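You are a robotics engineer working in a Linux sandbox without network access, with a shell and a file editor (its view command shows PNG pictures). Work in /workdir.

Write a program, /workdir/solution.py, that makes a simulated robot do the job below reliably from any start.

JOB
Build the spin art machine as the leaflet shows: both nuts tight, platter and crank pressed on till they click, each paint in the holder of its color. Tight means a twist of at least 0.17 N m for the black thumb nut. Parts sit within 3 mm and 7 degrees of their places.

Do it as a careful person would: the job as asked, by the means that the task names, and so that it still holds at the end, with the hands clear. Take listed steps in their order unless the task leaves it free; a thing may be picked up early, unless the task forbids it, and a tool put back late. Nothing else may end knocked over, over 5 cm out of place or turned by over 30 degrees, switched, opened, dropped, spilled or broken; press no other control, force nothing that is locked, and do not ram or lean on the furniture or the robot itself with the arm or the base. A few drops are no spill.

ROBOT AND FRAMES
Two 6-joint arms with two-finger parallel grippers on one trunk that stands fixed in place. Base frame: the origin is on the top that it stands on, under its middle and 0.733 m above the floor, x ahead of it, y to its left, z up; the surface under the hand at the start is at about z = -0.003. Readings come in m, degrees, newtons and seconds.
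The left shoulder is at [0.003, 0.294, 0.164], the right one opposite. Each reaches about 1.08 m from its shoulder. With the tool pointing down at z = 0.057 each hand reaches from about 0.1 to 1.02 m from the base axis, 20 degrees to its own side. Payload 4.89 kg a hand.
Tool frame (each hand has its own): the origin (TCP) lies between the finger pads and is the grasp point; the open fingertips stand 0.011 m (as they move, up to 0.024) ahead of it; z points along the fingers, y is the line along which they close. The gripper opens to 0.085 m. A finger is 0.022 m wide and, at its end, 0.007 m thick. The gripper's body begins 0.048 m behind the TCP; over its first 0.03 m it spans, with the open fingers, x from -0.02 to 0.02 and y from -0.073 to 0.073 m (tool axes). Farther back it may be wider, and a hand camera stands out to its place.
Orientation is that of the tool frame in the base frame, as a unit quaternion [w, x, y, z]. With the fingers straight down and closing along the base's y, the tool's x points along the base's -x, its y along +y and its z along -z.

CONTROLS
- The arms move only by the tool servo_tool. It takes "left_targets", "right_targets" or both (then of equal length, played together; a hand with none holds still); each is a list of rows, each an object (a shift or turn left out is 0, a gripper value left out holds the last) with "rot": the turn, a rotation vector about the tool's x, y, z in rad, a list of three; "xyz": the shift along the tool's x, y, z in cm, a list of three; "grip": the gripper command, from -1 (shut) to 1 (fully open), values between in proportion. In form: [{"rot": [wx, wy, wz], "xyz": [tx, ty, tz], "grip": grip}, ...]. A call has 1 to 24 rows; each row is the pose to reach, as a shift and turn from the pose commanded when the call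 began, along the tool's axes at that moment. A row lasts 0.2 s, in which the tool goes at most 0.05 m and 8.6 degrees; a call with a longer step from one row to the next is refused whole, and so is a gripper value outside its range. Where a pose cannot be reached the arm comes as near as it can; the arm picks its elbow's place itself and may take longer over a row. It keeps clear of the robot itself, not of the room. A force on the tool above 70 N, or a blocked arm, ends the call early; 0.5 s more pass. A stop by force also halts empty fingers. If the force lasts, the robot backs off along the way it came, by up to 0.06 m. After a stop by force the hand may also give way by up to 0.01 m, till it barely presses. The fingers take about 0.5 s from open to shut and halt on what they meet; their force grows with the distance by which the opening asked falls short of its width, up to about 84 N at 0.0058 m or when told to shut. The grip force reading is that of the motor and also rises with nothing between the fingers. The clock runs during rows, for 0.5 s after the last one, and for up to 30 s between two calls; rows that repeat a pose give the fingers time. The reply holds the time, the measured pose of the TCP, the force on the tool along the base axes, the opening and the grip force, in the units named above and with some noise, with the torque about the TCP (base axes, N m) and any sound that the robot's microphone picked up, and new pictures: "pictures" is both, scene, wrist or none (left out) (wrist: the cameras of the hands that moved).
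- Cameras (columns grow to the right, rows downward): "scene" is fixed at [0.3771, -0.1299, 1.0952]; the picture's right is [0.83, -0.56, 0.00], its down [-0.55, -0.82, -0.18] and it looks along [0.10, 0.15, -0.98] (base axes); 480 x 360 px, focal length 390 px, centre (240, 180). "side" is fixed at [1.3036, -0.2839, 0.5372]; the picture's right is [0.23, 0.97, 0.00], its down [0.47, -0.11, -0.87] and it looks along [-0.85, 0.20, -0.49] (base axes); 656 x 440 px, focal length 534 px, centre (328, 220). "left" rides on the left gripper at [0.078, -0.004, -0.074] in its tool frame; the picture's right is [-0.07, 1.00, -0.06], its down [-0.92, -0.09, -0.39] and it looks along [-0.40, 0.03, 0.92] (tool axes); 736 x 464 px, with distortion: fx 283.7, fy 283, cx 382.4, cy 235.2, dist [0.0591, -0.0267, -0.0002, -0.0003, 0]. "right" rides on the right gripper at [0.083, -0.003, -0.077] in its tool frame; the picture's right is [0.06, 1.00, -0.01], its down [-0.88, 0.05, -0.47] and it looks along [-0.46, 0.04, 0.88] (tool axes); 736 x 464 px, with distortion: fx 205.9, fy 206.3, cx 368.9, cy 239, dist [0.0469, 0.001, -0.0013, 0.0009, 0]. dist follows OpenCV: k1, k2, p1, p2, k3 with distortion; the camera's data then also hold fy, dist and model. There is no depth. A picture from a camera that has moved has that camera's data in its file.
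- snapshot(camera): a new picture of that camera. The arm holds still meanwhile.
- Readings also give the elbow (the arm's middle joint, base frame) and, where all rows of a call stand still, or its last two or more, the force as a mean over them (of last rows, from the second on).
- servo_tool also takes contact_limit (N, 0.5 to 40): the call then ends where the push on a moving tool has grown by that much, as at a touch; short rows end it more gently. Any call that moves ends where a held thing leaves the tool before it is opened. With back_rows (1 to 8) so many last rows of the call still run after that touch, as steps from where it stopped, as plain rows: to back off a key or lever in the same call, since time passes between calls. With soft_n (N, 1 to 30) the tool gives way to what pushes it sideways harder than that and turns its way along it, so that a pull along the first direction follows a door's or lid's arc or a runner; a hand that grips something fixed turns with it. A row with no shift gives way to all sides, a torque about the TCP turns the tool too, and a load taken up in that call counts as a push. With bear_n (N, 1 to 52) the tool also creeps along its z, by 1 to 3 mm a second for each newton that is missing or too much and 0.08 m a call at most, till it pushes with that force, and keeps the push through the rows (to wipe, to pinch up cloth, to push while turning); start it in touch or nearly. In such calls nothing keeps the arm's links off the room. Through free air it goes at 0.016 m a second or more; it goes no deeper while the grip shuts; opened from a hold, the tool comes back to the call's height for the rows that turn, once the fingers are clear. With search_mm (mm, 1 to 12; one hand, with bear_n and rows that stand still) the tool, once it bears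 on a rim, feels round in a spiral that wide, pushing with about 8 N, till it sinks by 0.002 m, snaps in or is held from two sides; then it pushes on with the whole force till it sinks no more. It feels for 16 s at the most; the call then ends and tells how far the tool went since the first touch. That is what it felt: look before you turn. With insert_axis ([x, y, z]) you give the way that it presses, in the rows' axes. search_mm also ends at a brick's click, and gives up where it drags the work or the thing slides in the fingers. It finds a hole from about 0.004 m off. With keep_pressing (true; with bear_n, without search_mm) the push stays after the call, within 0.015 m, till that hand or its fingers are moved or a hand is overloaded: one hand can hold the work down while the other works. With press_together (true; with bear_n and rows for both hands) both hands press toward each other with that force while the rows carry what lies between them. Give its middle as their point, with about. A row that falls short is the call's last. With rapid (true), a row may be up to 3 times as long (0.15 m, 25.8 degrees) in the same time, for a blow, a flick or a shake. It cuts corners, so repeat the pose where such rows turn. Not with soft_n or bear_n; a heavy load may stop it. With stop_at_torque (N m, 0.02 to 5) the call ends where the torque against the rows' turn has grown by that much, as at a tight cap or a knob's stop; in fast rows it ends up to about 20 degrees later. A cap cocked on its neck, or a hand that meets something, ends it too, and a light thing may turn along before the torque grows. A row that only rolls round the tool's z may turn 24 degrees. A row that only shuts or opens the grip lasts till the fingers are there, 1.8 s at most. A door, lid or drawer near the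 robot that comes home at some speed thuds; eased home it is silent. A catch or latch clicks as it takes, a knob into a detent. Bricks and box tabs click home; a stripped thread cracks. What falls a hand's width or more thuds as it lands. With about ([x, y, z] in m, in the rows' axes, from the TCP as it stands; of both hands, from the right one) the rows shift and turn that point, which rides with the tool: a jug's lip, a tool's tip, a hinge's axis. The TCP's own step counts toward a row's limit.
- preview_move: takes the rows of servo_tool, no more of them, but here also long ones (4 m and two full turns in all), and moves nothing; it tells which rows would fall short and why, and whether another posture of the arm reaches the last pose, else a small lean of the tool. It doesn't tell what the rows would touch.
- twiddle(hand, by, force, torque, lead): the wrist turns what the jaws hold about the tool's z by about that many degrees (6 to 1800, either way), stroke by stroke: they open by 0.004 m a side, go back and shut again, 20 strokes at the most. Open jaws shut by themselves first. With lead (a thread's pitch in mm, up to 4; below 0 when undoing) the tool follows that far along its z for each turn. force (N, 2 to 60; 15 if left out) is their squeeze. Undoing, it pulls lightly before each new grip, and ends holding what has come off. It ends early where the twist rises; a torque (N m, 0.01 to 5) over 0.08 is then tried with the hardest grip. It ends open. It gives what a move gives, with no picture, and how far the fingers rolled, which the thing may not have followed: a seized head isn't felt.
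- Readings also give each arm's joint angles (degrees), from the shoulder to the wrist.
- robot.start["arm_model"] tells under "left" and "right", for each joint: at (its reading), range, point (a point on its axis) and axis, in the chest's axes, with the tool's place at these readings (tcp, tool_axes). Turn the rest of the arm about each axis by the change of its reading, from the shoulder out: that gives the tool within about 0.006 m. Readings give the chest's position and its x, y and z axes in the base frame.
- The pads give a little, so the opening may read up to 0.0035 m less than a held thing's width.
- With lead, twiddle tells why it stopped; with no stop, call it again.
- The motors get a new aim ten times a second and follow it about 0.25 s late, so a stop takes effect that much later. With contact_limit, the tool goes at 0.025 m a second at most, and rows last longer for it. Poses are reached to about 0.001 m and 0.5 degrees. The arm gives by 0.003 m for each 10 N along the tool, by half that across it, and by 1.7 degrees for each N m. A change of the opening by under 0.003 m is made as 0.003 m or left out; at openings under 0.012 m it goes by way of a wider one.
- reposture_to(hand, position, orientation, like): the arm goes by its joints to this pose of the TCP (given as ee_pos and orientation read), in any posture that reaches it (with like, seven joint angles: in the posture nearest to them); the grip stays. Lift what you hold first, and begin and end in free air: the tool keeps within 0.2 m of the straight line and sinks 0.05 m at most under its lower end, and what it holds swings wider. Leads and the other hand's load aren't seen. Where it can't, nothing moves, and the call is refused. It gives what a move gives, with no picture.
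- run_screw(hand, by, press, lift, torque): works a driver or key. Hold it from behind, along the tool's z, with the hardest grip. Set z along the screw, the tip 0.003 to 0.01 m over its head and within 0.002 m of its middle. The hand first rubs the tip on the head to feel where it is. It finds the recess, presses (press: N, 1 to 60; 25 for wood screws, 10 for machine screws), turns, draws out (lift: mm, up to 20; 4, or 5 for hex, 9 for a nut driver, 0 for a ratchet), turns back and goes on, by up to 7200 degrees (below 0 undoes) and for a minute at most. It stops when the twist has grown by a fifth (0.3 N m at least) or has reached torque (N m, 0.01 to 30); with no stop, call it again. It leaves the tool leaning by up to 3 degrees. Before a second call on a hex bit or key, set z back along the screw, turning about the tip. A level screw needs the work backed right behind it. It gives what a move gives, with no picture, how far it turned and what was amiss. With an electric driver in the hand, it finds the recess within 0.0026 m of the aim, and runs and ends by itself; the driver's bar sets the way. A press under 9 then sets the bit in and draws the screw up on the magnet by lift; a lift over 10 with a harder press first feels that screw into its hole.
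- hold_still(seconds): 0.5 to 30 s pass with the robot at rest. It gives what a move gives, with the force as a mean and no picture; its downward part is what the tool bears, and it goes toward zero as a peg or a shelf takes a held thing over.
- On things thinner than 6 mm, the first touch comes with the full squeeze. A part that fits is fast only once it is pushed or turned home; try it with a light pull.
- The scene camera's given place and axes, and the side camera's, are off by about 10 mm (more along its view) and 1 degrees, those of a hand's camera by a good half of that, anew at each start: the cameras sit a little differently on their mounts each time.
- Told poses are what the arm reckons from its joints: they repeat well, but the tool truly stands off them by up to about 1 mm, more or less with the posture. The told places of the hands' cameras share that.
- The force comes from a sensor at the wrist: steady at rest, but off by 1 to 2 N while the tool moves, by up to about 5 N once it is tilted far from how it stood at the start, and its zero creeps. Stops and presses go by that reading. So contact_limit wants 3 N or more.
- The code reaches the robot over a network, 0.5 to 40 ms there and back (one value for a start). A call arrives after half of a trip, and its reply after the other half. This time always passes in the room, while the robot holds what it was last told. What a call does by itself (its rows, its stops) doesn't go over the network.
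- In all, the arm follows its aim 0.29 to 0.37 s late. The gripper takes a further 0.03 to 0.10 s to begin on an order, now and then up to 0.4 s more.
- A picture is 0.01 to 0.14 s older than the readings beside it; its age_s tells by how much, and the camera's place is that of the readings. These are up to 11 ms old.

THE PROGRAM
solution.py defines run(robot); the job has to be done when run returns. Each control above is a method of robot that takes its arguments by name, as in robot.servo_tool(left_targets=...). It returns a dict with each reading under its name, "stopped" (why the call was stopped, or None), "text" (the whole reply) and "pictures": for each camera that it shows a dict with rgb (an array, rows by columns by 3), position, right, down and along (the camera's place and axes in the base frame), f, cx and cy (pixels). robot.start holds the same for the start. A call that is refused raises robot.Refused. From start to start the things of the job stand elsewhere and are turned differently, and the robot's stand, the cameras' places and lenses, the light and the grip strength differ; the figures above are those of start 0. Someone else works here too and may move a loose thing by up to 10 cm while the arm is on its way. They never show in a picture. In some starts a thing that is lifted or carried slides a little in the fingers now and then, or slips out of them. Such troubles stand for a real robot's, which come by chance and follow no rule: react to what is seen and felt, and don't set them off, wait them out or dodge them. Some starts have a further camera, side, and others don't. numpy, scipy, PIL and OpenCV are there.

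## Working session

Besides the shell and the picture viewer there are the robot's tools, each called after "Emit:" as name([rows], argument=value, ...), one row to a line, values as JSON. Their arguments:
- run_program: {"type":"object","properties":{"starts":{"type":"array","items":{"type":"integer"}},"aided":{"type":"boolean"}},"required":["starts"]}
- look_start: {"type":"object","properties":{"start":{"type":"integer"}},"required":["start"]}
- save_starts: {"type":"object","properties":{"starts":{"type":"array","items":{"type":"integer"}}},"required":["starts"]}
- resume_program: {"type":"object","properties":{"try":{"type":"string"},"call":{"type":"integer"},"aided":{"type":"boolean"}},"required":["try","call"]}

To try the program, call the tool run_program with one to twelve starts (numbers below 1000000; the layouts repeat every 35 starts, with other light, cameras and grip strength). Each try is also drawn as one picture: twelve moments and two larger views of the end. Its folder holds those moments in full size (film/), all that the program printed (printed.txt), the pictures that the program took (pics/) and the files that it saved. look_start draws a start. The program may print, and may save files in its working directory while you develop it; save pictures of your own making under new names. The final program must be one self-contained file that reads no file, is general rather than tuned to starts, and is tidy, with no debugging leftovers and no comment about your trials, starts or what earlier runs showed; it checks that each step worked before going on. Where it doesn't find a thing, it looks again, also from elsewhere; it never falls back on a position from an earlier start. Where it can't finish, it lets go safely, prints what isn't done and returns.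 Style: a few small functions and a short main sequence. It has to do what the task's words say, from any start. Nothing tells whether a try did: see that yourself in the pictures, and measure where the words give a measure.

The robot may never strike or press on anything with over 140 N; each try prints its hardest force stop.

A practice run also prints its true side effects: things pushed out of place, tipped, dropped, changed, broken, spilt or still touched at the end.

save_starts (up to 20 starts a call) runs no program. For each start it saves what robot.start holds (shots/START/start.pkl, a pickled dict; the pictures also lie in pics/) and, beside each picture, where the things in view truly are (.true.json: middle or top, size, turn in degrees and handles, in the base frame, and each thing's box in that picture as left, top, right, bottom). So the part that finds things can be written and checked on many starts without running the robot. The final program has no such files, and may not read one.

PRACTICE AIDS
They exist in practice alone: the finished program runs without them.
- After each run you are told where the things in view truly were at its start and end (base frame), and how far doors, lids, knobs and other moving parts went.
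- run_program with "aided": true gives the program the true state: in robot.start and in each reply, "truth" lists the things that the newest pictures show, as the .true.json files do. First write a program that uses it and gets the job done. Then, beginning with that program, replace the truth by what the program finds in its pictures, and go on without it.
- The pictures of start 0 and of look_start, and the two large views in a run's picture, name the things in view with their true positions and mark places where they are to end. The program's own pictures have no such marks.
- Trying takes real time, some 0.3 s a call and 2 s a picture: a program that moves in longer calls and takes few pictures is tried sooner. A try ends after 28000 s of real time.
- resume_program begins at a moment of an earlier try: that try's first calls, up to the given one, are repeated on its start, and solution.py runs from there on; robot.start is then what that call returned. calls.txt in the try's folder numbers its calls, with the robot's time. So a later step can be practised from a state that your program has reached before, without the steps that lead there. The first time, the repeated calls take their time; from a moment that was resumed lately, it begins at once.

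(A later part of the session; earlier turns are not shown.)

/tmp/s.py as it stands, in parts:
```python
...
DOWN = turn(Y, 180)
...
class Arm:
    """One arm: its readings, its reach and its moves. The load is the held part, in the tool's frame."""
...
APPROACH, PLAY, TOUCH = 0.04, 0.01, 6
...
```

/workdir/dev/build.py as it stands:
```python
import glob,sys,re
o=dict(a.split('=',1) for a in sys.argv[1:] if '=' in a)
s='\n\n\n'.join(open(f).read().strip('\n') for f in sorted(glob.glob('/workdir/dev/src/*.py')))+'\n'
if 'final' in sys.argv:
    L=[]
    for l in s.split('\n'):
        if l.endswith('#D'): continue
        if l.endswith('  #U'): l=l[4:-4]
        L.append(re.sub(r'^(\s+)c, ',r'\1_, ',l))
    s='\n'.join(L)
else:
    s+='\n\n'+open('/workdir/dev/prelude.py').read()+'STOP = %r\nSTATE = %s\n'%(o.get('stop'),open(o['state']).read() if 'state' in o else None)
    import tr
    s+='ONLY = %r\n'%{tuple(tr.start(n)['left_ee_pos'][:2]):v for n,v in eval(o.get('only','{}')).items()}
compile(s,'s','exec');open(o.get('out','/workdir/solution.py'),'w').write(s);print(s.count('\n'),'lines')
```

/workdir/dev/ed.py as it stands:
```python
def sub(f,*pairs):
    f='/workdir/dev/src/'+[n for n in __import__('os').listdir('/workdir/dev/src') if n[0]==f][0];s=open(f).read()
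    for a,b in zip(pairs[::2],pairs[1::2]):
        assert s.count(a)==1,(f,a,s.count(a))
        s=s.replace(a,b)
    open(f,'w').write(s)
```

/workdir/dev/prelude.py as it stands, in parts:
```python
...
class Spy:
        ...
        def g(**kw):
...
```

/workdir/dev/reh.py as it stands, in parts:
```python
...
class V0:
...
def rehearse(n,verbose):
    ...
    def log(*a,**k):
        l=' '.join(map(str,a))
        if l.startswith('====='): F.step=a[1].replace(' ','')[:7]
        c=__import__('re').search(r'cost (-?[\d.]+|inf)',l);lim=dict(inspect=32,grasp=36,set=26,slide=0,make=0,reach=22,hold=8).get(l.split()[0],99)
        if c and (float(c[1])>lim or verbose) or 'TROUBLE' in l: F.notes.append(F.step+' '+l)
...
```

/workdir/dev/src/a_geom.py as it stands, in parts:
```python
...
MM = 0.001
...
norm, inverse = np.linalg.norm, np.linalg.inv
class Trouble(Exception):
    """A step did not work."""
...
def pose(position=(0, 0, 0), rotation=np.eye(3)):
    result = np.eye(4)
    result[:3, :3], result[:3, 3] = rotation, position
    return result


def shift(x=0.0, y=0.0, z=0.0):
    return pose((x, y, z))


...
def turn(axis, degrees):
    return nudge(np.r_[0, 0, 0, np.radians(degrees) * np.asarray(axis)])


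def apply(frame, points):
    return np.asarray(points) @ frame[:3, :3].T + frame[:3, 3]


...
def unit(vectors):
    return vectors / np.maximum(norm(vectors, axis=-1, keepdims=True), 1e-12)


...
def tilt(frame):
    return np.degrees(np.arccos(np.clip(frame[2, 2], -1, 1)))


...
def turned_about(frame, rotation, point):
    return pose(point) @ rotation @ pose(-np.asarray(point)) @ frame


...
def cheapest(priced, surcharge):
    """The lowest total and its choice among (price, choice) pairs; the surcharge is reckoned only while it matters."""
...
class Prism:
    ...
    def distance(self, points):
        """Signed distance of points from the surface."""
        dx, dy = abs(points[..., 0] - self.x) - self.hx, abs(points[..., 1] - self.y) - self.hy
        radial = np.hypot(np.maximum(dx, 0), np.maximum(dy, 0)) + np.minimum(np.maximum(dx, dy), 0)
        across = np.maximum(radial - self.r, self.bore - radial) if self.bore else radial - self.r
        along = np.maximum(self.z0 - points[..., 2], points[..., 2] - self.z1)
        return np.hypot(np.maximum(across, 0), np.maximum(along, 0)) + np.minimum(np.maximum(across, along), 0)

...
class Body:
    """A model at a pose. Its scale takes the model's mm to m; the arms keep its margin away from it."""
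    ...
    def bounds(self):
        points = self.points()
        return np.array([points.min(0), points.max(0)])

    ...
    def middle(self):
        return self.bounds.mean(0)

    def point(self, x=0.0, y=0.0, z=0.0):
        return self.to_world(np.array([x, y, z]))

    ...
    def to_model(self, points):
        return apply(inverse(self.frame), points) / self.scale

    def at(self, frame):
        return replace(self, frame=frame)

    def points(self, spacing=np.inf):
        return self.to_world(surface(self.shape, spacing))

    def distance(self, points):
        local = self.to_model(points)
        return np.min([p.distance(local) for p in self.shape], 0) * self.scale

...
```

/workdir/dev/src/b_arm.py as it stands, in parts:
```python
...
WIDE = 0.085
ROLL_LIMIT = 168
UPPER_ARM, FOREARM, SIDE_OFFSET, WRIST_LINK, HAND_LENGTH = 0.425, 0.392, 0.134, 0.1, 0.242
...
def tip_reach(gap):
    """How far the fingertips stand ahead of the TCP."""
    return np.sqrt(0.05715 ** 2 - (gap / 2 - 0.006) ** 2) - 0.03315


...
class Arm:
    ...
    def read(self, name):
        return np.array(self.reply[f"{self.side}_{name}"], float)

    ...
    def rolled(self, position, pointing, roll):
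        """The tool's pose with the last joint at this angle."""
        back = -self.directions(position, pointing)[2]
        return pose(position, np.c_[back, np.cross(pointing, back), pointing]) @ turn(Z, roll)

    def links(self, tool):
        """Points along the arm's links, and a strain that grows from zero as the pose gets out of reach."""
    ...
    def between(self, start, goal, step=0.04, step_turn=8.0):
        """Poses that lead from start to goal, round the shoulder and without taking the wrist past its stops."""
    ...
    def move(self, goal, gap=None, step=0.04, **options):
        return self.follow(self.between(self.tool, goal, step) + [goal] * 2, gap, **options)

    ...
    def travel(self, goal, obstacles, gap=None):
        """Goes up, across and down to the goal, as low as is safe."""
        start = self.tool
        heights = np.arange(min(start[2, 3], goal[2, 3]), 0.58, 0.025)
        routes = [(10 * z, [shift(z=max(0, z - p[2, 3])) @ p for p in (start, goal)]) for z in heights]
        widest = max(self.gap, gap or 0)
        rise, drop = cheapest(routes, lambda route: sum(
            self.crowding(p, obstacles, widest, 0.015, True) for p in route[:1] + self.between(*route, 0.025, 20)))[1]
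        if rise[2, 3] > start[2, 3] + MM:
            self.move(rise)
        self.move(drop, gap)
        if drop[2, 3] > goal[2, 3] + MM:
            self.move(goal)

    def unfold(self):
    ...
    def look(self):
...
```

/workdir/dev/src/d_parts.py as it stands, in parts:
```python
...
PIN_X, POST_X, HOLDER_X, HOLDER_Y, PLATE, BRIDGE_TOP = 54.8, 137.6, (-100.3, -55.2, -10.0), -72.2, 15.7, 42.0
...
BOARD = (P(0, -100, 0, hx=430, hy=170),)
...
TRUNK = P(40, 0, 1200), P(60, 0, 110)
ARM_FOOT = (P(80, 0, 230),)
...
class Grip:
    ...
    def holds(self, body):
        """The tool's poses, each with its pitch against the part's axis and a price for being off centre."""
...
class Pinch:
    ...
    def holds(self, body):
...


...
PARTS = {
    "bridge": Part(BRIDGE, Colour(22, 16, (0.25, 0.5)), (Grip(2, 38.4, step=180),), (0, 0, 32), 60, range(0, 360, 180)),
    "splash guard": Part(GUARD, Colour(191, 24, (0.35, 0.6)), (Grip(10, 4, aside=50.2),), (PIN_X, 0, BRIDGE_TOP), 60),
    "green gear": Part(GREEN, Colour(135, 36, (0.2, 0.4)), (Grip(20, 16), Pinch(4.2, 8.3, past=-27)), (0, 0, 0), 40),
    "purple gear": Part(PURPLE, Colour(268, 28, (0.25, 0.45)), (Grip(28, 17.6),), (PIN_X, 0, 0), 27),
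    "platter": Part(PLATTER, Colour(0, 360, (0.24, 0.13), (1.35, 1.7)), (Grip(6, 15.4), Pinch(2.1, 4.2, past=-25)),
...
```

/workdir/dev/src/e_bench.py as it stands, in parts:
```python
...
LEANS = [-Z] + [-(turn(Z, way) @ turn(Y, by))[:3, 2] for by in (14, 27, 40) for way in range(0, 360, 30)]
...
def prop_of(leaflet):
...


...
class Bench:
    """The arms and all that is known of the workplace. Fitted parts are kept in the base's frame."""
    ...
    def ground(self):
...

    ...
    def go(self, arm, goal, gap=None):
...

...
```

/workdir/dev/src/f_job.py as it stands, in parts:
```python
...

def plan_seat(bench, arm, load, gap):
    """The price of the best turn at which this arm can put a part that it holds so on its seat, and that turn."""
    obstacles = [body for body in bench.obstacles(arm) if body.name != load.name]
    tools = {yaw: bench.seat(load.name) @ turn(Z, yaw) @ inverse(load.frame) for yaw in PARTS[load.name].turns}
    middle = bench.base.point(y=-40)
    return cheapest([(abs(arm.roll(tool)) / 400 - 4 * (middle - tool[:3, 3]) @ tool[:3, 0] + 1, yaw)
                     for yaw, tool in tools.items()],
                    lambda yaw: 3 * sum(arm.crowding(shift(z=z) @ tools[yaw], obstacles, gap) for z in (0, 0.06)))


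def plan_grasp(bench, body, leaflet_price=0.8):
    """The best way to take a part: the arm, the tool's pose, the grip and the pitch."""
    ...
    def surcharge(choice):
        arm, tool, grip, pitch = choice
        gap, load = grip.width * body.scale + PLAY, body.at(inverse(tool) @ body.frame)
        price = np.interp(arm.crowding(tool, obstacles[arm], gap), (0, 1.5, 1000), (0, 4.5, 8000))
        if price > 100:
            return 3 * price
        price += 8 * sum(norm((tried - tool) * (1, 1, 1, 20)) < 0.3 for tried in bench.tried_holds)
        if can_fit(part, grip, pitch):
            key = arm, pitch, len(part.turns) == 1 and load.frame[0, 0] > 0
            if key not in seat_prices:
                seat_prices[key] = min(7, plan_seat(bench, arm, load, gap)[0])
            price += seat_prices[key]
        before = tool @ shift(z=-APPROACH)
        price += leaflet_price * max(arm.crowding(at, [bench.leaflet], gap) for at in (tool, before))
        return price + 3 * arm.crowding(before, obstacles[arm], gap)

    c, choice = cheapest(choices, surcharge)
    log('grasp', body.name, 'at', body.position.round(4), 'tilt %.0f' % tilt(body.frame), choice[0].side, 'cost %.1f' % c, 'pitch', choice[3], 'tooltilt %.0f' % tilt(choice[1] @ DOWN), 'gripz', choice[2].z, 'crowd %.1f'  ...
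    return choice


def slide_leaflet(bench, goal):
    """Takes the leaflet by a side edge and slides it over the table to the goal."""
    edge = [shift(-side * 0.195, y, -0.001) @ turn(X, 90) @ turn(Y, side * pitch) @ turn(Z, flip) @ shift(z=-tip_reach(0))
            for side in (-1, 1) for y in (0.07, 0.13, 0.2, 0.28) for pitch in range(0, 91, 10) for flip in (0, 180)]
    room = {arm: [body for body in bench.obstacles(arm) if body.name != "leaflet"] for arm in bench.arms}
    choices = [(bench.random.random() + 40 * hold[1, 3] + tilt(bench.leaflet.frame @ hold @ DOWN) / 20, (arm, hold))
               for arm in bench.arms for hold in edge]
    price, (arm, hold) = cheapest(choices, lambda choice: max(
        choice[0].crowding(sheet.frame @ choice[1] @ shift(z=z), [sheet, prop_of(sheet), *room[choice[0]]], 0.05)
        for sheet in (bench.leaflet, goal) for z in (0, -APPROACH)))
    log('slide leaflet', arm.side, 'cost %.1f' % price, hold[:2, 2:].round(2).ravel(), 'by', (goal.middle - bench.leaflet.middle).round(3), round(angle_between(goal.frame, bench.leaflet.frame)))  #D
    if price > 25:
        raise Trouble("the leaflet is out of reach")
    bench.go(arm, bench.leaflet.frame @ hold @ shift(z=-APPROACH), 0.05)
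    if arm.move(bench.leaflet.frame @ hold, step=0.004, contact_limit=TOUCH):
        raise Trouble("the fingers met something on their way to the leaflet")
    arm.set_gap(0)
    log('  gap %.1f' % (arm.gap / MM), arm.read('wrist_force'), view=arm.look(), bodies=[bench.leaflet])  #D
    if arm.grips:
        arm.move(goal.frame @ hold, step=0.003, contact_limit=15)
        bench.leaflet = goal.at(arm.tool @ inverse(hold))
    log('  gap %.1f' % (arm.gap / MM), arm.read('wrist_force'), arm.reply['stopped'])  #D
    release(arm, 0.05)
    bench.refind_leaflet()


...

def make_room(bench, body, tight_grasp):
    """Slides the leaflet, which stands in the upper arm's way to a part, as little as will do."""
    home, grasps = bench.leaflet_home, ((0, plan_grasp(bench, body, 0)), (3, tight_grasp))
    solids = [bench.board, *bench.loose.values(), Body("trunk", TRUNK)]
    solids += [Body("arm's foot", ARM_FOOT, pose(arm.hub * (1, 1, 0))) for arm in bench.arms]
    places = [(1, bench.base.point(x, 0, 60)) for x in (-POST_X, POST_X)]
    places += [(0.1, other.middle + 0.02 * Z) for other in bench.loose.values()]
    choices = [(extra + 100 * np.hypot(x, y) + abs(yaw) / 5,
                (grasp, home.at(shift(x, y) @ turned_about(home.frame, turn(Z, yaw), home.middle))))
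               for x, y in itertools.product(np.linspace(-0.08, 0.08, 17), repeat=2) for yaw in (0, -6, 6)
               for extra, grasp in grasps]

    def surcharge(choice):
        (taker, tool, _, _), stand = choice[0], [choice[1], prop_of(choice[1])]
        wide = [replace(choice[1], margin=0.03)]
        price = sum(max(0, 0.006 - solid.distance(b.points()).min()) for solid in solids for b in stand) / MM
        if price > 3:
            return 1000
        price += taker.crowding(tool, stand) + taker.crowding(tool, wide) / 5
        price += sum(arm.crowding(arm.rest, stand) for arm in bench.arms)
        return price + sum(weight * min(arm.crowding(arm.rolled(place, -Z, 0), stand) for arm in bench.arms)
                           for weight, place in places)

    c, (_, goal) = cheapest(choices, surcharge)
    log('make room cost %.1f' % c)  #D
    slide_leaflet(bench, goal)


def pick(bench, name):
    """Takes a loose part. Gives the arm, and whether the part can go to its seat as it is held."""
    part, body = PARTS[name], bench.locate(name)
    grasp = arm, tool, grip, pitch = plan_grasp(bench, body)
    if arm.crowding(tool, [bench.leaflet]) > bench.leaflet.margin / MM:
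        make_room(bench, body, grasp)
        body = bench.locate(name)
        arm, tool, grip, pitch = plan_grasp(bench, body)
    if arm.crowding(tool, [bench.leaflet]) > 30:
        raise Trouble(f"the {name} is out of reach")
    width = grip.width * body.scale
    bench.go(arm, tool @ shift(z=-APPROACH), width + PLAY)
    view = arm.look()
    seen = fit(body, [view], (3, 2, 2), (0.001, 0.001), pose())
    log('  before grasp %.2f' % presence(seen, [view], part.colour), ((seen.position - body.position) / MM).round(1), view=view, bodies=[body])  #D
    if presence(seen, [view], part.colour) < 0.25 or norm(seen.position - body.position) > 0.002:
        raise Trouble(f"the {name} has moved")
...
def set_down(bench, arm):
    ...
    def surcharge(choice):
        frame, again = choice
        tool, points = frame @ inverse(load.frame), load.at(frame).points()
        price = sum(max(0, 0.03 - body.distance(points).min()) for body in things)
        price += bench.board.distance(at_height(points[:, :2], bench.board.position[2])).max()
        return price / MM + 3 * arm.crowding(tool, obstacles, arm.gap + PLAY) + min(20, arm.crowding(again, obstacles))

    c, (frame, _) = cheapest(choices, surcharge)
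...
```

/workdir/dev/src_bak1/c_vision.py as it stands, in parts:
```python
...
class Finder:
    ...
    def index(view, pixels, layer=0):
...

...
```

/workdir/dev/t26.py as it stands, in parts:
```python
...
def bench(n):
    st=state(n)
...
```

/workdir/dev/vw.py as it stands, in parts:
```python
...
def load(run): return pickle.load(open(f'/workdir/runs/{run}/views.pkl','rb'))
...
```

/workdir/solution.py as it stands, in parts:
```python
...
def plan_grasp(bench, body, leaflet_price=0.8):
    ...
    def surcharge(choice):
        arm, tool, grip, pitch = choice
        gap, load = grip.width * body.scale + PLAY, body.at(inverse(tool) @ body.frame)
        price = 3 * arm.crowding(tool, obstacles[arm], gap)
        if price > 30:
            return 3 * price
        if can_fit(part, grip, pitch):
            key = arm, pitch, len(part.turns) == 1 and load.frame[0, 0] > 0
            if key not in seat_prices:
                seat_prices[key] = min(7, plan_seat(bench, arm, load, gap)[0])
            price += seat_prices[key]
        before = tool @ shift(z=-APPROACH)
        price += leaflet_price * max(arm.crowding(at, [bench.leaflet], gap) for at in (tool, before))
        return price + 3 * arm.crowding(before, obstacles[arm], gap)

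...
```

```bash
cd /workdir/dev; python - <<'E'
from ed import sub
sub('f',
'''hold @ DOWN) / 20, (arm, hold))''','''hold @ DOWN) / 10, (arm, hold))''',
'''    if price > 25:
        raise Trouble("the leaflet is out of reach")''','''    if price > 30:
        raise Trouble("the leaflet is out of reach")''',
'''def make_room(bench, body, tight_grasp):
    """Slides the leaflet, which stands in the upper arm's way to a part, as little as will do."""
''','''def sweep_in(bench, body):
    """Pushes a part that neither hand can take toward the middle of the board, with shut fingers."""
    way, low = unit((bench.board.position - body.middle) * (1, 1, 0)), np.r_[body.middle[:2], body.bounds[0, 2]]
    obstacles = {arm: bench.obstacles(arm) for arm in bench.arms}
    choices = [(100 * behind + 300 * z, (arm, arm.rolled(low + z * Z - behind * way - tip_reach(0) * lean, lean, roll)))
               for behind in (0.03, 0.045, 0.06) for z in (0.009, 0.016, 0.023)
               for arm in bench.arms for lean in LEANS for roll in range(-150, 151, 30)]
    price, (arm, tool) = cheapest(choices, lambda choice: choice[0].crowding(choice[1], obstacles[choice[0]], 0))
    log('sweep', arm.side, 'cost %.1f tilt %.0f' % (price, tilt(tool @ DOWN)), (apply(tool, tip_reach(0) * Z) - low).round(3))  #D
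    if price > 25:
        raise Trouble(f"the {body.name} is out of reach")
    bench.go(arm, shift(z=0.03) @ tool, 0)
    arm.move(tool, step=0.003, contact_limit=TOUCH)
    arm.move(pose(0.08 * way) @ arm.tool, step=0.004, contact_limit=TOUCH)
    log('  swept', arm.reply['stopped'], arm.read('wrist_force'), view=arm.look())  #D
    bench.loose[body.name] = body.at(pose(0.05 * way) @ body.frame)
    arm.move(shift(z=0.03) @ arm.tool, step=0.01)


def make_room(bench, body, tight_grasp):
    """Slides the leaflet out of the upper arm's way to a part, as little as will do; failing that, moves the part."""
''',
'''        if price > 3:
            return 1000
''','''        if price > 3 or taker.crowding(tool, stand[:1]) > 15:
            return np.inf
''',
'''    c, (_, goal) = cheapest(choices, surcharge)
    log('make room cost %.1f' % c)  #D
    slide_leaflet(bench, goal)
''','''    c, choice = cheapest(choices, surcharge)
    log('make room cost %.1f' % c)  #D
    if choice:
        slide_leaflet(bench, choice[1])
    else:
        sweep_in(bench, body)
''',
'''        return price / MM + 3 * arm.crowding(tool, obstacles, arm.gap + PLAY) + min(20, arm.crowding(again, obstacles))
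''','''        crowding = sum(arm.crowding(tool @ shift(z=z), obstacles, arm.gap + PLAY) for z in (0, -APPROACH))
        return price / MM + 3 * crowding + min(20, arm.crowding(again, obstacles))
''')
sub('b',
'''        """Goes up, across and down to the goal, as low as is safe."""
        start = self.tool
        heights = np.arange(min(start[2, 3], goal[2, 3]), 0.58, 0.025)
        routes = [(10 * z, [shift(z=max(0, z - p[2, 3])) @ p for p in (start, goal)]) for z in heights]
        widest = max(self.gap, gap or 0)
        rise, drop = cheapest(routes, lambda route: sum(
            self.crowding(p, obstacles, widest, 0.015, True) for p in route[:1] + self.between(*route, 0.025, 20)))[1]
        if rise[2, 3] > start[2, 3] + MM:
            self.move(rise)
        self.move(drop, gap)
        if drop[2, 3] > goal[2, 3] + MM:
            self.move(goal)
''','''        """Goes up, across and down to the goal, as low as is safe, and if need be by way of its rest."""
        def crowding(route):
            path = route[:1] + [p for leg in zip(route, route[1:]) for p in self.between(*leg, 0.025, 20)]
            return sum(self.crowding(p, obstacles, max(self.gap, gap or 0), 0.015, True) for p in path)

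        start, routes = self.tool, []
        for z in np.arange(min(start[2, 3], goal[2, 3]), 0.58, 0.025):
            rise, drop = (shift(z=max(0, z - p[2, 3])) @ p for p in (start, goal))
            routes += [(10 * z, [rise, drop]), (10 * z + 30, [rise, self.rest, drop])]
        rise, *across = cheapest(routes, crowding)[1]
        if rise[2, 3] > start[2, 3] + MM:
            self.move(rise)
        for stop in across:
            self.move(stop, gap)
        if across[-1][2, 3] > goal[2, 3] + MM:
            self.move(goal)
''','ROLL_LIMIT = 168','ROLL_LIMIT = 170')
s=open('reh.py').read().replace("slide=0,","slide=0,sweep=0,");open('reh.py','w').write(s)
E
bash rh "[30,22,14,9,32,34]"
```

```text
## 30 Not done: crank, platter, red paint, yellow paint, blue paint. 924 s robot, 206 cpu
   firstnu r touch<touch<tighten {leaflet: (6, 1)}
   firstnu r tighten {leaflet: (5, 1)}
   crank grasp crank at [ 0.8408 -0.3547 0.0111] tilt 91 right cost 75.8 pitch 62 tooltilt 29 gripz 10 crowd 0.5 leaf 70
   crank make room cost inf
   crank sweep right cost 125.4 tilt 27 [ 0.024 -0.018 0.023]
   crank TROUBLE the crank is out of reach
## 14 The spin art machine is built. 1204 s robot, 69 cpu
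   firstnu make room cost 4.7
   firstnu slide leaflet left cost 15.0 [ 0. 0.2 -1. 0.3] by [0.03 0.01 0. ] 6
   crank make room cost 8.2
   crank slide leaflet right cost 12.0 [ 1. -0.22 -0. 0.07] by [ 0.02 0.05 -0. ] 6
   bluepai slide leaflet left cost 15.8 [ 0. 0.2 -1. 0.3] by [-0.05 -0.06 -0. ] 0
## 32 The spin art machine is built. 1224 s robot, 51 cpu
   crank make room cost 7.8
   crank slide leaflet right cost 15.1 [ 0. -0.2 -1. 0.3] by [0.02 0.02 0. ] 0
   bluepai slide leaflet left cost 15.5 [ 0. 0.2 -1. 0.3] by [-0.02 -0.02 -0. ] 0
## 22 The spin art machine is built. 1125 s robot, 68 cpu
   platter l travel<pick {leaflet: (-15, 1)}
   platter l pick {leaflet: (4, 1)}
   platter l travel<hover<insert {leaflet: (-11, 1)}
   redpain l pick {leaflet: (3, 1)}
   redpain l set_gap<pick {leaflet: (3, 1)}
   yellowp l travel<pick {leaflet: (-9, 1)}
   yellowp l pick {leaflet: (3, 1)}
   yellowp l set_gap<pick {leaflet: (3, 1)}
   yellowp l travel<hover<insert {leaflet: (-8, 1)}
## 9 The spin art machine is built. 1157 s robot, 52 cpu
   secondn grasp second nut at [0.727 0.3783 0.0101] tilt 0 left cost 42.4 pitch 45 tooltilt 45 gripz 2.5 crowd 0.0 leaf 35
   secondn make room cost 7.0
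   secondn slide leaflet left cost 15.6 [ 0. 0.2 -1. 0.3] by [ 0. -0.07 0. ] 0
   bluepai slide leaflet left cost 15.3 [ 0. 0.2 -1. 0.3] by [ 0. 0.07 -0. ] 0
## 34 The spin art machine is built. 1169 s robot, 68 cpu
   firstnu make room cost 4.8
   firstnu slide leaflet left cost 15.0 [ 0. 0.2 -1. 0.3] by [0.03 0.02 0. ] 6
   crank make room cost 1.8
   crank slide leaflet left cost 15.2 [-0.17 0.2 -0.98 0.3 ] by [-0.03 -0.01 -0. ] 6
```

```bash
cd /workdir/dev; python - <<'E'
from ed import sub
sub('e','''LEANS = [-Z] + [-(turn(Z, way) @ turn(Y, by))[:3, 2] for by in (14, 27, 40) for way in range(0, 360, 30)]
''','''LEANS, FAR_LEANS = ([-Z] + [-(turn(Z, way) @ turn(Y, by))[:3, 2] for by in angles for way in range(0, 360, 30)]
                    for angles in ((14, 27, 40), (25, 45, 60)))
''')
sub('f','''for arm in bench.arms for lean in LEANS for roll''','''for arm in bench.arms for lean in FAR_LEANS for roll''')
E
cat > t28.py <<'E'
exec(open('t26.py').read().split("if __name__")[0])
B=bench(22);body=B.loose['platter'];arm,tool,g,p=plan_grasp(B,body);print(DBG[-1],prop_of(B.leaflet).frame.round(2))
print([round(arm.crowding(shift(z=z)@tool,[B.leaflet])) for z in np.arange(0,.5,.05)])
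s=arm.rolled(B.base.point(PIN_X,0,90),-Z,0)
for z in (.1,.2,.3,.4): print(z,[round(arm.crowding(p,[B.leaflet])) for p in arm.between(shift(z=z)@tool,shift(z=z)@s,.025,20)])
print([round(arm.crowding(p,[B.leaflet])) for p in arm.between(shift(z=.1)@tool,arm.rest,.025,20)])
B=bench(30);Bench.go=lambda *a:None;Arm.move=lambda *a,**k:None;Arm.look=lambda a:0
try: sweep_in(B,B.loose['crank'])
except Exception as e: print(e)
print(DBG[-2:])
E
python t28.py
```

```text
grasp platter at [0.5428 0.4533 0.008 ] tilt 0 left cost 13.3 pitch 45 tooltilt 45 gripz 6 crowd 0.0 leaf 5 [[ 0.09 -1.   -0.    0.2 ]
 [ 1.    0.09 -0.    0.05]
 [ 0.   -0.    1.   -0.  ]
 [ 0.    0.    0.    1.  ]]
[5, 9, 15, 19, 21, 22, 22, 22, 22, 22]
0.1 [18, 19, 19, 19, 17, 14, 10, 5, 0, 0, 0, 0, 0, 0, 0, 0, 0, 0, 0, 0, 0, 0, 0]
0.2 [20, 19, 17, 14, 11, 7, 2, 0, 0, 0, 0, 0, 0, 0, 0, 0, 0, 0, 0, 0, 0, 0, 0]
0.3 [20, 18, 15, 12, 8, 3, 0, 0, 0, 0, 0, 0, 0, 0, 0, 0, 0, 0, 0, 0, 0, 0, 0]
0.4 [20, 18, 15, 12, 8, 3, 0, 0, 0, 0, 0, 0, 0, 0, 0, 0, 0, 0, 0, 0, 0, 0, 0]
[19, 20, 19, 18, 15, 12, 8, 4, 0, 0, 0, 0, 0, 0, 0, 0, 0, 0, 0, 0]
the crank is out of reach
['grasp platter at [0.5428 0.4533 0.008 ] tilt 0 left cost 13.3 pitch 45 tooltilt 45 gripz 6 crowd 0.0 leaf 5', 'sweep right cost 125.5 tilt 25 [ 0.024 -0.018  0.023]']
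```

```bash
cd /workdir/dev; cat > t29.py <<'E'
exec(open('t26.py').read().split("if __name__")[0])
B=bench(30);c=B.loose['crank'];a=B.arms[1];home=B.leaflet
solids=[B.board,Body('t',TRUNK)]+[Body("f",ARM_FOOT,pose(x.hub*(1,1,0))) for x in B.arms]
T={'down':plan_grasp(B,c,0)[1]}
for by in (45,60): l=(turn(Y,-by))[:3,2]*-1;T[by]=a.rolled(c.middle+(.02,-.02,0)-.024*l,l,100)
H=[t for g in PARTS['crank'].grips for t,p,_ in g.holds(c) if tilt(t@DOWN)<63 and t[0,2]>.3 and a.crowding(t,[*B.ground(),replace(c,margin=0)],g.width*c.scale+PLAY)<1.5]
T['best']=max(H,key=lambda t:a.links(t)[0][31,2]);print(tilt(T['best']@DOWN),T['best'][:3,2],T[60][:3,2])
R={k:[] for k in T}
for x,y,yaw in itertools.product(np.arange(-.2,.21,.02),np.arange(-.2,.21,.02),range(-30,31,6)):
    L=home.at(shift(x,y)@turned_about(home.frame,turn(Z,yaw),home.middle));st=[L,prop_of(L)]
    if sum(max(0,.006-s.distance(b.points()).min()) for s in solids for b in st)>.003: continue
    for k in T: R[k].append((round(a.crowding(T[k],st[:1])+100*np.hypot(x,y)),round(a.crowding(T[k],st[:1])),round(x,2),round(y,2),yaw))
for k in T: print(k,[tuple(map(float,r)) for r in sorted(R[k])[:3]],[tuple(map(float,r)) for r in sorted(R[k]) if max(abs(r[2]),abs(r[3]))<.09][:1])
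E
python t29.py; ls ../runs/014_start65/ | head -30; ls ../shots/30/pics
```

```text
44.08598035235093 [ 0.47562944  0.50776637 -0.71829656] [ 0.8660254  0.        -0.5      ]
down [(13.0, 0.0, 0.08, -0.1, 30.0), (14.0, 0.0, 0.08, -0.12, 30.0), (14.0, 0.0, 0.1, -0.1, 24.0)] [(43.0, 32.0, 0.08, -0.08, 18.0)]
45 [(17.0, 0.0, 0.1, -0.14, 12.0), (17.0, 0.0, 0.1, -0.14, 18.0), (18.0, 0.0, 0.08, -0.16, 6.0)] [(47.0, 41.0, 0.06, -0.0, 0.0)]
60 [(20.0, 0.0, 0.08, -0.18, 6.0), (20.0, 0.0, 0.08, -0.18, 12.0), (21.0, 0.0, 0.06, -0.2, 18.0)] [(63.0, 59.0, 0.04, 0.02, 0.0)]
best [(18.0, 0.0, 0.08, -0.16, 12.0), (20.0, 0.0, 0.08, -0.18, 6.0), (20.0, 0.0, 0.08, -0.18, 12.0)] [(39.0, 33.0, 0.06, -0.0, 0.0)]
calls.txt
film
film.png
log.txt
o001.jpg
o002.jpg
o003.jpg
o004.jpg
o005.jpg
o006.jpg
o007.jpg
o008.jpg
o009.jpg
o010.jpg
o011.jpg
o012.jpg
o013.jpg
o014.jpg
o015.jpg
o016.jpg
o017.jpg
o018.jpg
o019.jpg
o020.jpg
o021.jpg
o022.jpg
o023.jpg
o024.jpg
o025.jpg
o026.jpg
000_left.json
000_left.png
000_left.true.json
000_right.json
000_right.png
000_right.true.json
000_scene.json
000_scene.png
000_scene.true.json
000_side.json
000_side.png
000_side.true.json
```

```bash
cd /workdir/dev; python - <<'E'
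import cv2,json,numpy as np
a=cv2.imread('../shots/30/pics/000_scene.png');b=cv2.imread('../shots/30/pics/000_side.png')
a=cv2.resize(a,None,fx=440/360,fy=440/360);cv2.imwrite('v.png',np.hstack([a[:440],b]))
names=set()
import glob
for f in glob.glob('../shots/*/pics/*.true.json'):
    j=json.load(open(f));j=j if isinstance(j,list) else j.get('things',j)
    for t in j: names.add(t['name'])
print(names)
E
```

```text
{'purple gear', 'black thumb nut', 'red crank', 'grey work board', 'spin art leaflet', 'blue paint dropper', 'white platter', 'green gear', 'spin art base', 'orange gear', 'yellow paint dropper', 'red paint dropper', 'gear bridge', 'splash guard'}
```

View /workdir/dev/v.png

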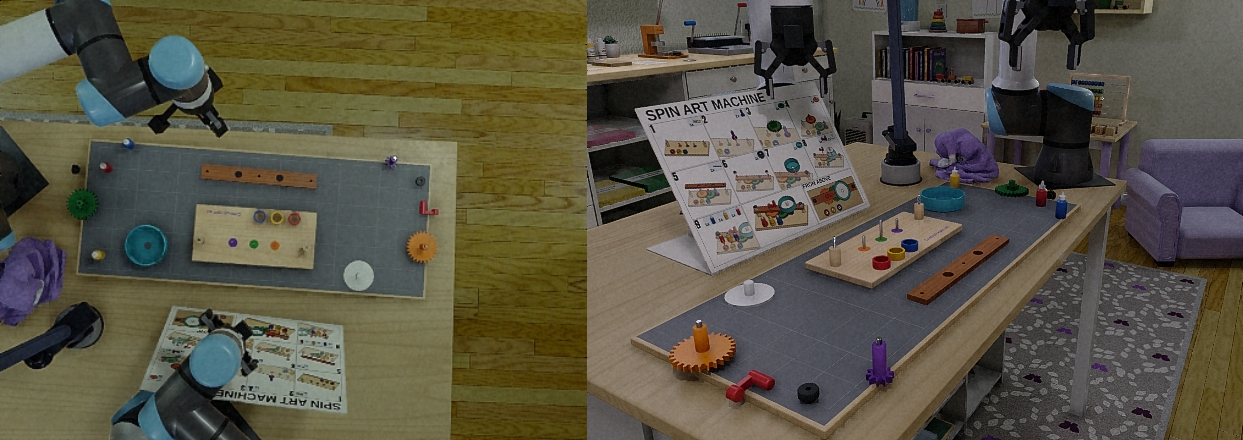

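```bash
cd /workdir/dev; python - <<'E'
from ed import sub
import re
sub('e','''LEANS, FAR_LEANS = ([-Z] + [-(turn(Z, way) @ turn(Y, by))[:3, 2] for by in angles for way in range(0, 360, 30)]
                    for angles in ((14, 27, 40), (25, 45, 60)))
''','''LEANS = [-Z] + [-(turn(Z, way) @ turn(Y, by))[:3, 2] for by in (14, 27, 40) for way in range(0, 360, 30)]
''')
f='src/f_job.py';s=open(f).read()
a=s.index('def sweep_in');b=s.index('def pick(')
s=s[:a]+'''def make_room(bench, body, tight_grasp):
    """Slides the leaflet, which stands in the upper arm's way to a part, as little as will do."""
    home, grasps = bench.leaflet_home, ((0, plan_grasp(bench, body, 0)), (3, tight_grasp))
    solids = [bench.board, *bench.loose.values(), Body("trunk", TRUNK)]
    solids += [Body("arm's foot", ARM_FOOT, pose(arm.hub * (1, 1, 0))) for arm in bench.arms]
    places = [(1, bench.base.point(x, 0, 60)) for x in (-POST_X, POST_X)]
    places += [(0.1, other.middle + 0.02 * Z) for other in bench.loose.values()]
    choices = [(extra + 100 * np.hypot(x, y) + abs(yaw) / 5,
                (grasp, home.at(shift(x, y) @ turned_about(home.frame, turn(Z, yaw), home.middle))))
               for x, y in itertools.product(np.linspace(-0.18, 0.18, 31), repeat=2) for yaw in (0, -6, 6, -14, 14)
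               for extra, grasp in grasps]

    def surcharge(choice):
        (taker, tool, _, _), sheet = choice
        stand = [sheet, prop_of(sheet)]
        foot = stand[1].points()
        if (any(solid.distance(foot).min() < 0.004 for solid in solids) or in_the_way(sheet, taker, tool) > 15
                or abs(bench.board.to_model(foot)[:, 0]).max() > BOARD[0].hx):
            return np.inf
        price = in_the_way(sheet, taker, tool) + in_the_way(replace(sheet, margin=0.03), taker, tool) / 5
        price += sum(arm.crowding(arm.rest, stand) for arm in bench.arms)
        return price + sum(weight * min(arm.crowding(arm.rolled(place, -Z, 0), stand) for arm in bench.arms)
                           for weight, place in places)

    c, choice = cheapest(choices, surcharge)
    log('make room cost %.1f' % c)  #D
    if choice:
        slide_leaflet(bench, choice[1])


'''+s[b:]
open(f,'w').write(s)
sub('f','''def plan_seat(''','''def in_the_way(leaflet, arm, tool):
    """How far the arm comes within the leaflet's margin on its way to this pose."""
    return max(arm.crowding(at, [leaflet], 0.03) for at in (tool, shift(z=0.08) @ tool @ shift(z=-APPROACH)))


def plan_seat(''',
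'''        before = tool @ shift(z=-APPROACH)
        price += leaflet_price * max(arm.crowding(at, [bench.leaflet], gap) for at in (tool, before))
        return price + 3 * arm.crowding(before, obstacles[arm], gap)
''','''        price += leaflet_price * in_the_way(bench.leaflet, arm, tool)
        return price + 3 * arm.crowding(tool @ shift(z=-APPROACH), obstacles[arm], gap)
''',
'''    if arm.crowding(tool, [bench.leaflet]) > bench.leaflet.margin / MM:''','''    if in_the_way(bench.leaflet, arm, tool) > bench.leaflet.margin / MM:''',
'''    if arm.crowding(tool, [bench.leaflet]) > 30:''','''    if in_the_way(bench.leaflet, arm, tool) > 30:''')
E
bash rh "[30,22,14,1,34,12]"
```

```text
## 30 Not done: crank, platter, red paint, yellow paint, blue paint. 924 s robot, 183 cpu
   firstnu r touch<touch<tighten {leaflet: (6, 1)}
   firstnu r tighten {leaflet: (5, 1)}
   crank grasp crank at [ 0.8408 -0.3547 0.0111] tilt 91 right cost 87.7 pitch 110 tooltilt 19 gripz 10 crowd 0.0 leaf 71
   crank make room cost 23.5
   crank slide leaflet right cost 118.2 [ 0.17 -0.2 -0.98 0.09] by [ 0.084 -0.156 0. ] 14
   crank TROUBLE the leaflet is out of reach
## 14 The spin art machine is built. 1164 s robot, 68 cpu
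   firstnu make room cost 3.8
   firstnu slide leaflet left cost 15.2 [-0.17 0.2 -0.98 0.3 ] by [0. 0. 0.] 14
## 34 The spin art machine is built. 1179 s robot, 77 cpu
   firstnu make room cost 4.0
   firstnu slide leaflet left cost 15.6 [-0.34 0.2 -0.94 0.3 ] by [ 0.012 -0. 0. ] 14
   crank make room cost 1.2
   crank slide leaflet left cost 16.2 [-0.34 0.2 -0.94 0.3 ] by [-0.012 0.012 0. ] 14
## 22 The spin art machine is built. 1117 s robot, 61 cpu
   platter l pick {leaflet: (3, 1)}
   platter l set_gap<pick {leaflet: (3, 1)}
   redpain l pick {leaflet: (3, 1)}
   redpain l set_gap<pick {leaflet: (3, 1)}
   yellowp l travel<pick {leaflet: (-11, 1)}
   yellowp l pick {leaflet: (2, 1)}
   yellowp l set_gap<pick {leaflet: (2, 1)}
   yellowp l travel<hover<insert {leaflet: (-5, 1)}
## 1 The spin art machine is built. 1167 s robot, 58 cpu
   orangeg grasp orange gear at [ 0.707 -0.4578 0.0041] tilt 0 right cost 64.0 pitch -24 tooltilt 24 gripz 28 crowd 0.0 leaf 68
   orangeg make room cost 10.5
   orangeg slide leaflet left cost 15.1 [ 0. 0.2 -1. 0.3] by [0.036 0.096 0. ] 0
   bluepai slide leaflet left cost 15.7 [ 0. 0.2 -1. 0.3] by [-0.036 -0.096 -0. ] 0
   bluepai r travel<inspect<refind_leaflet<slide_leaflet<restore_leaflet {leaflet: (-3, 1)}
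## 12 The spin art machine is built. 1057 s robot, 41 cpu
   secondn l pick {leaflet: (5, 1)}
   secondn l set_gap<pick {leaflet: (5, 1)}
```

```bash
cd /workdir/dev; cat > t29.py <<'E'
exec(open('t26.py').read().split("if __name__")[0])
B=bench(30);home=B.leaflet
edge = [(side,y,pitch,flip,shift(-side * 0.195, y, -0.001) @ turn(X, 90) @ turn(Y, side * pitch) @ turn(Z, flip) @ shift(z=-tip_reach(0))) for side in (-1, 1) for y in (0.07, 0.13, 0.2, 0.28) for pitch in range(0, 91, 10) for flip in (0, 180)]
for sh in 0,.5,1:
  L=home.at(shift(.084*sh,-.156*sh)@turned_about(home.frame,turn(Z,14*sh),home.middle))
  for a in B.arms:
    room=[L,replace(prop_of(L),name='prop')]+[b for b in B.obstacles(a) if b.name!='leaflet']
    R=sorted([(max(a.crowding(L.frame@e[4]@shift(z=z),room,.05) for z in(0,-.04)),e) for e in edge],key=lambda r:r[0])
    for c,e in R[:2]: t=L.frame@e[4];print(sh,a.side,round(c),e[:4],'self %.0f'%a.crowding(t,[],.05),{b.name:round(v) for b in room if (v:=a.crowding(t,[b],.05)-a.crowding(t,[],.05))>0})
E
python t29.py
```

```text
0 left 61 (-1, 0.07, 10, 0) self 0 {'leaflet': 11, 'prop': 6, 'trunk': 0, 'arm': 43}
0 left 71 (-1, 0.28, 0, 0) self 0 {'arm': 71}
0 right 0 (-1, 0.28, 20, 0) self 0 {}
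0 right 0 (-1, 0.28, 30, 0) self 0 {}
0.5 left 80 (-1, 0.13, 10, 0) self 0 {'leaflet': 11, 'prop': 2, 'arm': 67}
0.5 left 81 (-1, 0.2, 10, 180) self 0 {'leaflet': 11, 'arm': 70}
0.5 right 0 (-1, 0.28, 50, 0) self 0 {}
0.5 right 0 (-1, 0.28, 80, 0) self 0 {}
1 left 127 (-1, 0.2, 60, 180) self 0 {'trunk': 19, 'arm': 106}
1 left 127 (-1, 0.2, 60, 0) self 0 {'trunk': 19, 'arm': 106}
1 right 25 (1, 0.07, 20, 180) self 0 {'leaflet': 23}
1 right 27 (1, 0.07, 10, 180) self 0 {'leaflet': 21, 'prop': 6}
```

```bash
cd /workdir/dev; python - <<'E'
from ed import sub
sub('f','''    """Takes the leaflet by a side edge and slides it over the table to the goal."""
    edge = [shift(-side * 0.195, y, -0.001) @ turn(X, 90) @ turn(Y, side * pitch) @ turn(Z, flip) @ shift(z=-tip_reach(0))
            for side in (-1, 1) for y in (0.07, 0.13, 0.2, 0.28) for pitch in range(0, 91, 10) for flip in (0, 180)]
''','''    """Takes the leaflet by its edge and slides it over the table to the goal."""
    spots = [(x, 0.28) for x in np.linspace(-0.195, 0.195, 7)] + [*itertools.product((-0.195, 0.195), (0.07, 0.13, 0.2))]
    edge = [shift(x, y, -0.001) @ turn(X, 90) @ turn(Y, pitch) @ turn(Z, flip) @ shift(z=-tip_reach(0))
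            for x, y in spots for pitch in range(-90, 91, 15) for flip in (0, 180)]
''',
'''        return norm(bench.leaflet.middle - bench.leaflet_home.middle) > 0.025
''','''        return norm(bench.leaflet.points() - bench.leaflet_home.points(), axis=1).max() > 0.03
''')
E
bash rh "[30,34,14,1]"
```

```text
## 30 Not done: crank, platter, red paint, yellow paint, blue paint. 924 s robot, 177 cpu
   firstnu r touch<touch<tighten {leaflet: (6, 1)}
   firstnu r tighten {leaflet: (5, 1)}
   crank grasp crank at [ 0.8408 -0.3547 0.0111] tilt 91 right cost 87.7 pitch 110 tooltilt 19 gripz 10 crowd 0.0 leaf 71
   crank make room cost 23.5
   crank slide leaflet right cost 118.6 [ 0.26 -0.2 -0.97 0.09] by [ 0.084 -0.156 0. ] 14
   crank TROUBLE the leaflet is out of reach
## 14 The spin art machine is built. 1180 s robot, 57 cpu
   firstnu make room cost 3.8
   firstnu slide leaflet right cost 15.4 [-0.26 -0.19 -0.97 0.3 ] by [0. 0. 0.] 14
   bluepai slide leaflet right cost 15.3 [-0.26 -0.19 -0.97 0.3 ] by [-0. -0. 0.] 14
## 34 The spin art machine is built. 1189 s robot, 62 cpu
   firstnu make room cost 4.0
   firstnu slide leaflet right cost 15.4 [-0.26 -0.19 -0.97 0.3 ] by [ 0.012 -0. 0. ] 14
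   crank make room cost 1.2
   crank slide leaflet right cost 15.4 [ 0.26 -0.01 -0.97 0.3 ] by [-0.012 0.012 -0. ] 14
## 1 The spin art machine is built. 1148 s robot, 50 cpu
   orangeg grasp orange gear at [ 0.707 -0.4578 0.0041] tilt 0 right cost 64.0 pitch -24 tooltilt 24 gripz 28 crowd 0.0 leaf 68
   orangeg make room cost 10.5
   orangeg slide leaflet left cost 15.0 [ 0. 0.2 -1. 0.3] by [0.036 0.096 0. ] 0
   bluepai slide leaflet left cost 15.4 [ 0. 0.2 -1. 0.3] by [-0.036 -0.096 -0. ] 0
   bluepai r travel<inspect<refind_leaflet<slide_leaflet<restore_leaflet {leaflet: (-3, 1)}
```

```bash
cd /workdir/dev; cat > t29.py <<'E'
exec(open('t26.py').read().split("if __name__")[0])
B=bench(30);home=B.leaflet;a=B.arms[1]
for x in np.linspace(-.195,.195,7):
  o=[]
  for sh in 0,.25,.5,.75,1:
    L=home.at(shift(.084*sh,-.156*sh)@turned_about(home.frame,turn(Z,14*sh),home.middle))
    room=[L,replace(prop_of(L),name='prop')]+[b for b in B.obstacles(a) if b.name!='leaflet']
    c,p=min((max(a.crowding(L.frame@shift(x,.28,-.001)@turn(X,90)@turn(Y,p)@turn(Z,f)@shift(z=z-.024),room,.05) for z in(0,-.04)),p) for p in range(-90,91,15) for f in(0,180))
    o.append((round(c),p))
  print(round(x,2),o)
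E
python t29.py
```

```text
-0.2 [(110, 45), (145, 30), (143, 45), (106, 15), (41, 30)]
-0.13 [(111, 60), (145, 90), (139, 60), (104, 30), (38, 45)]
-0.06 [(112, 60), (144, 90), (134, 75), (100, 75), (35, 75)]
0.0 [(45, -45), (141, 90), (130, 90), (92, 75), (29, 75)]
0.06 [(9, -45), (34, -60), (124, 90), (84, 75), (25, 75)]
0.13 [(0, -45), (0, -45), (42, -60), (90, 75), (28, 75)]
0.2 [(0, -45), (0, -45), (0, -90), (38, -60), (65, 75)]
```

```bash
cd /workdir/dev; python - <<'E'
from ed import sub
sub('f','''np.linspace(-0.18, 0.18, 31), repeat=2) for yaw in (0, -6, 6, -14, 14)''','''np.linspace(-0.1, 0.1, 21), repeat=2) for yaw in (0, -6, 6, -12, 12)''',
'''abs(yaw) / 5,''','''abs(yaw) / 3,''',
'''        foot = stand[1].points()
        if (any(solid.distance(foot).min() < 0.004 for solid in solids) or in_the_way(sheet, taker, tool) > 15
                or abs(bench.board.to_model(foot)[:, 0]).max() > BOARD[0].hx):
''','''        foot = stand[1].points()
        if any(solid.distance(foot).min() < 0.004 for solid in solids) or in_the_way(sheet, taker, tool) > 20:
''',
'''    spots = [(x, 0.28) for x in np.linspace(-0.195, 0.195, 7)] + [*itertools.product((-0.195, 0.195), (0.07, 0.13, 0.2))]
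''','''    spots = [(x, 0.28) for x in np.linspace(-0.195, 0.195, 5)] + [*itertools.product((-0.195, 0.195), (0.1, 0.2))]
''')
sub('d','''        for yaw, roll, aside in itertools.product(range(0, 360, 6), (90, -90), (0, 4, -4, 7, -7)):
            yield middle @ turn(Z, yaw) @ turn(Y, 90) @ turn(Z, roll) @ shift(aside * MM, 0, back), 90, 2 + abs(aside) / 8
''','''        for yaw, roll, skew, aside in itertools.product(range(0, 360, 6), (90, -90), (0, 7, -7), (0, 4, -4, 7, -7)):
            tool = middle @ turn(Z, yaw) @ turn(Y, 90) @ turn(Z, roll + skew) @ shift(aside * MM, 0, back)
            yield tool, 90, 2 + abs(aside) / 8 + abs(skew) / 2
''')
E
bash rh "[30,19,34,23]"
```

```text
## 30 The spin art machine is built. 1155 s robot, 54 cpu
   firstnu r touch<touch<tighten {leaflet: (6, 1)}
   firstnu r tighten {leaflet: (5, 1)}
   crank grasp crank at [ 0.8408 -0.3547 0.0111] tilt 91 left cost 44.4 pitch 90 tooltilt 46 gripz 16.6 crowd 1.4 leaf 0
   crank l travel<set_down {REACH: span 0.812 wr 0.89 in 0.11 roll -168 at [ 0.82 -0.32 0.16]}
   platter l travel<hover<insert {REACH: span 0.812 wr 0.89 in -0.06 roll -17 at [ 0.6 -0.35 0.17]}
## 34 The spin art machine is built. 1164 s robot, 64 cpu
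   firstnu make room cost 5.6
   firstnu slide leaflet left cost 15.3 [ 0. 0.2 -1. 0.3] by [0.05 0.02 0. ] 0
   crank make room cost 1.0
   crank slide leaflet right cost 15.0 [ 0. -0.1 -1. 0.3] by [-0.05 -0.01 -0. ] 0
## 19 The spin art machine is built. 1118 s robot, 55 cpu
   firstnu r travel<hold_base<tighten {arm: (5, 0)}
   firstnu r travel<tighten {arm: (5, 0)}
   crank grasp crank at [ 0.7532 -0.4011 0.0098] tilt 93 left cost 36.1 pitch 90 tooltilt 36 gripz 16.6 crowd 0.0 leaf 0
## 23 The spin art machine is built. 1244 s robot, 64 cpu
   crank grasp crank at [ 0.7151 -0.152 0.011 ] tilt 90 right cost 39.2 pitch 110 tooltilt 20 gripz 15 crowd 0.0 leaf 11
   crank make room cost 7.1
   crank slide leaflet left cost 15.1 [ 0. 0.2 -1. 0.3] by [-0. 0. 0.] 12
   bluepai slide leaflet left cost 15.2 [ 0. 0.2 -1. 0.3] by [-0. 0. 0.] 12
```

```bash
cd /workdir/dev; rm -rf src_bak3; cp -r src src_bak3; python build.py
```

```text
1636 lines
```

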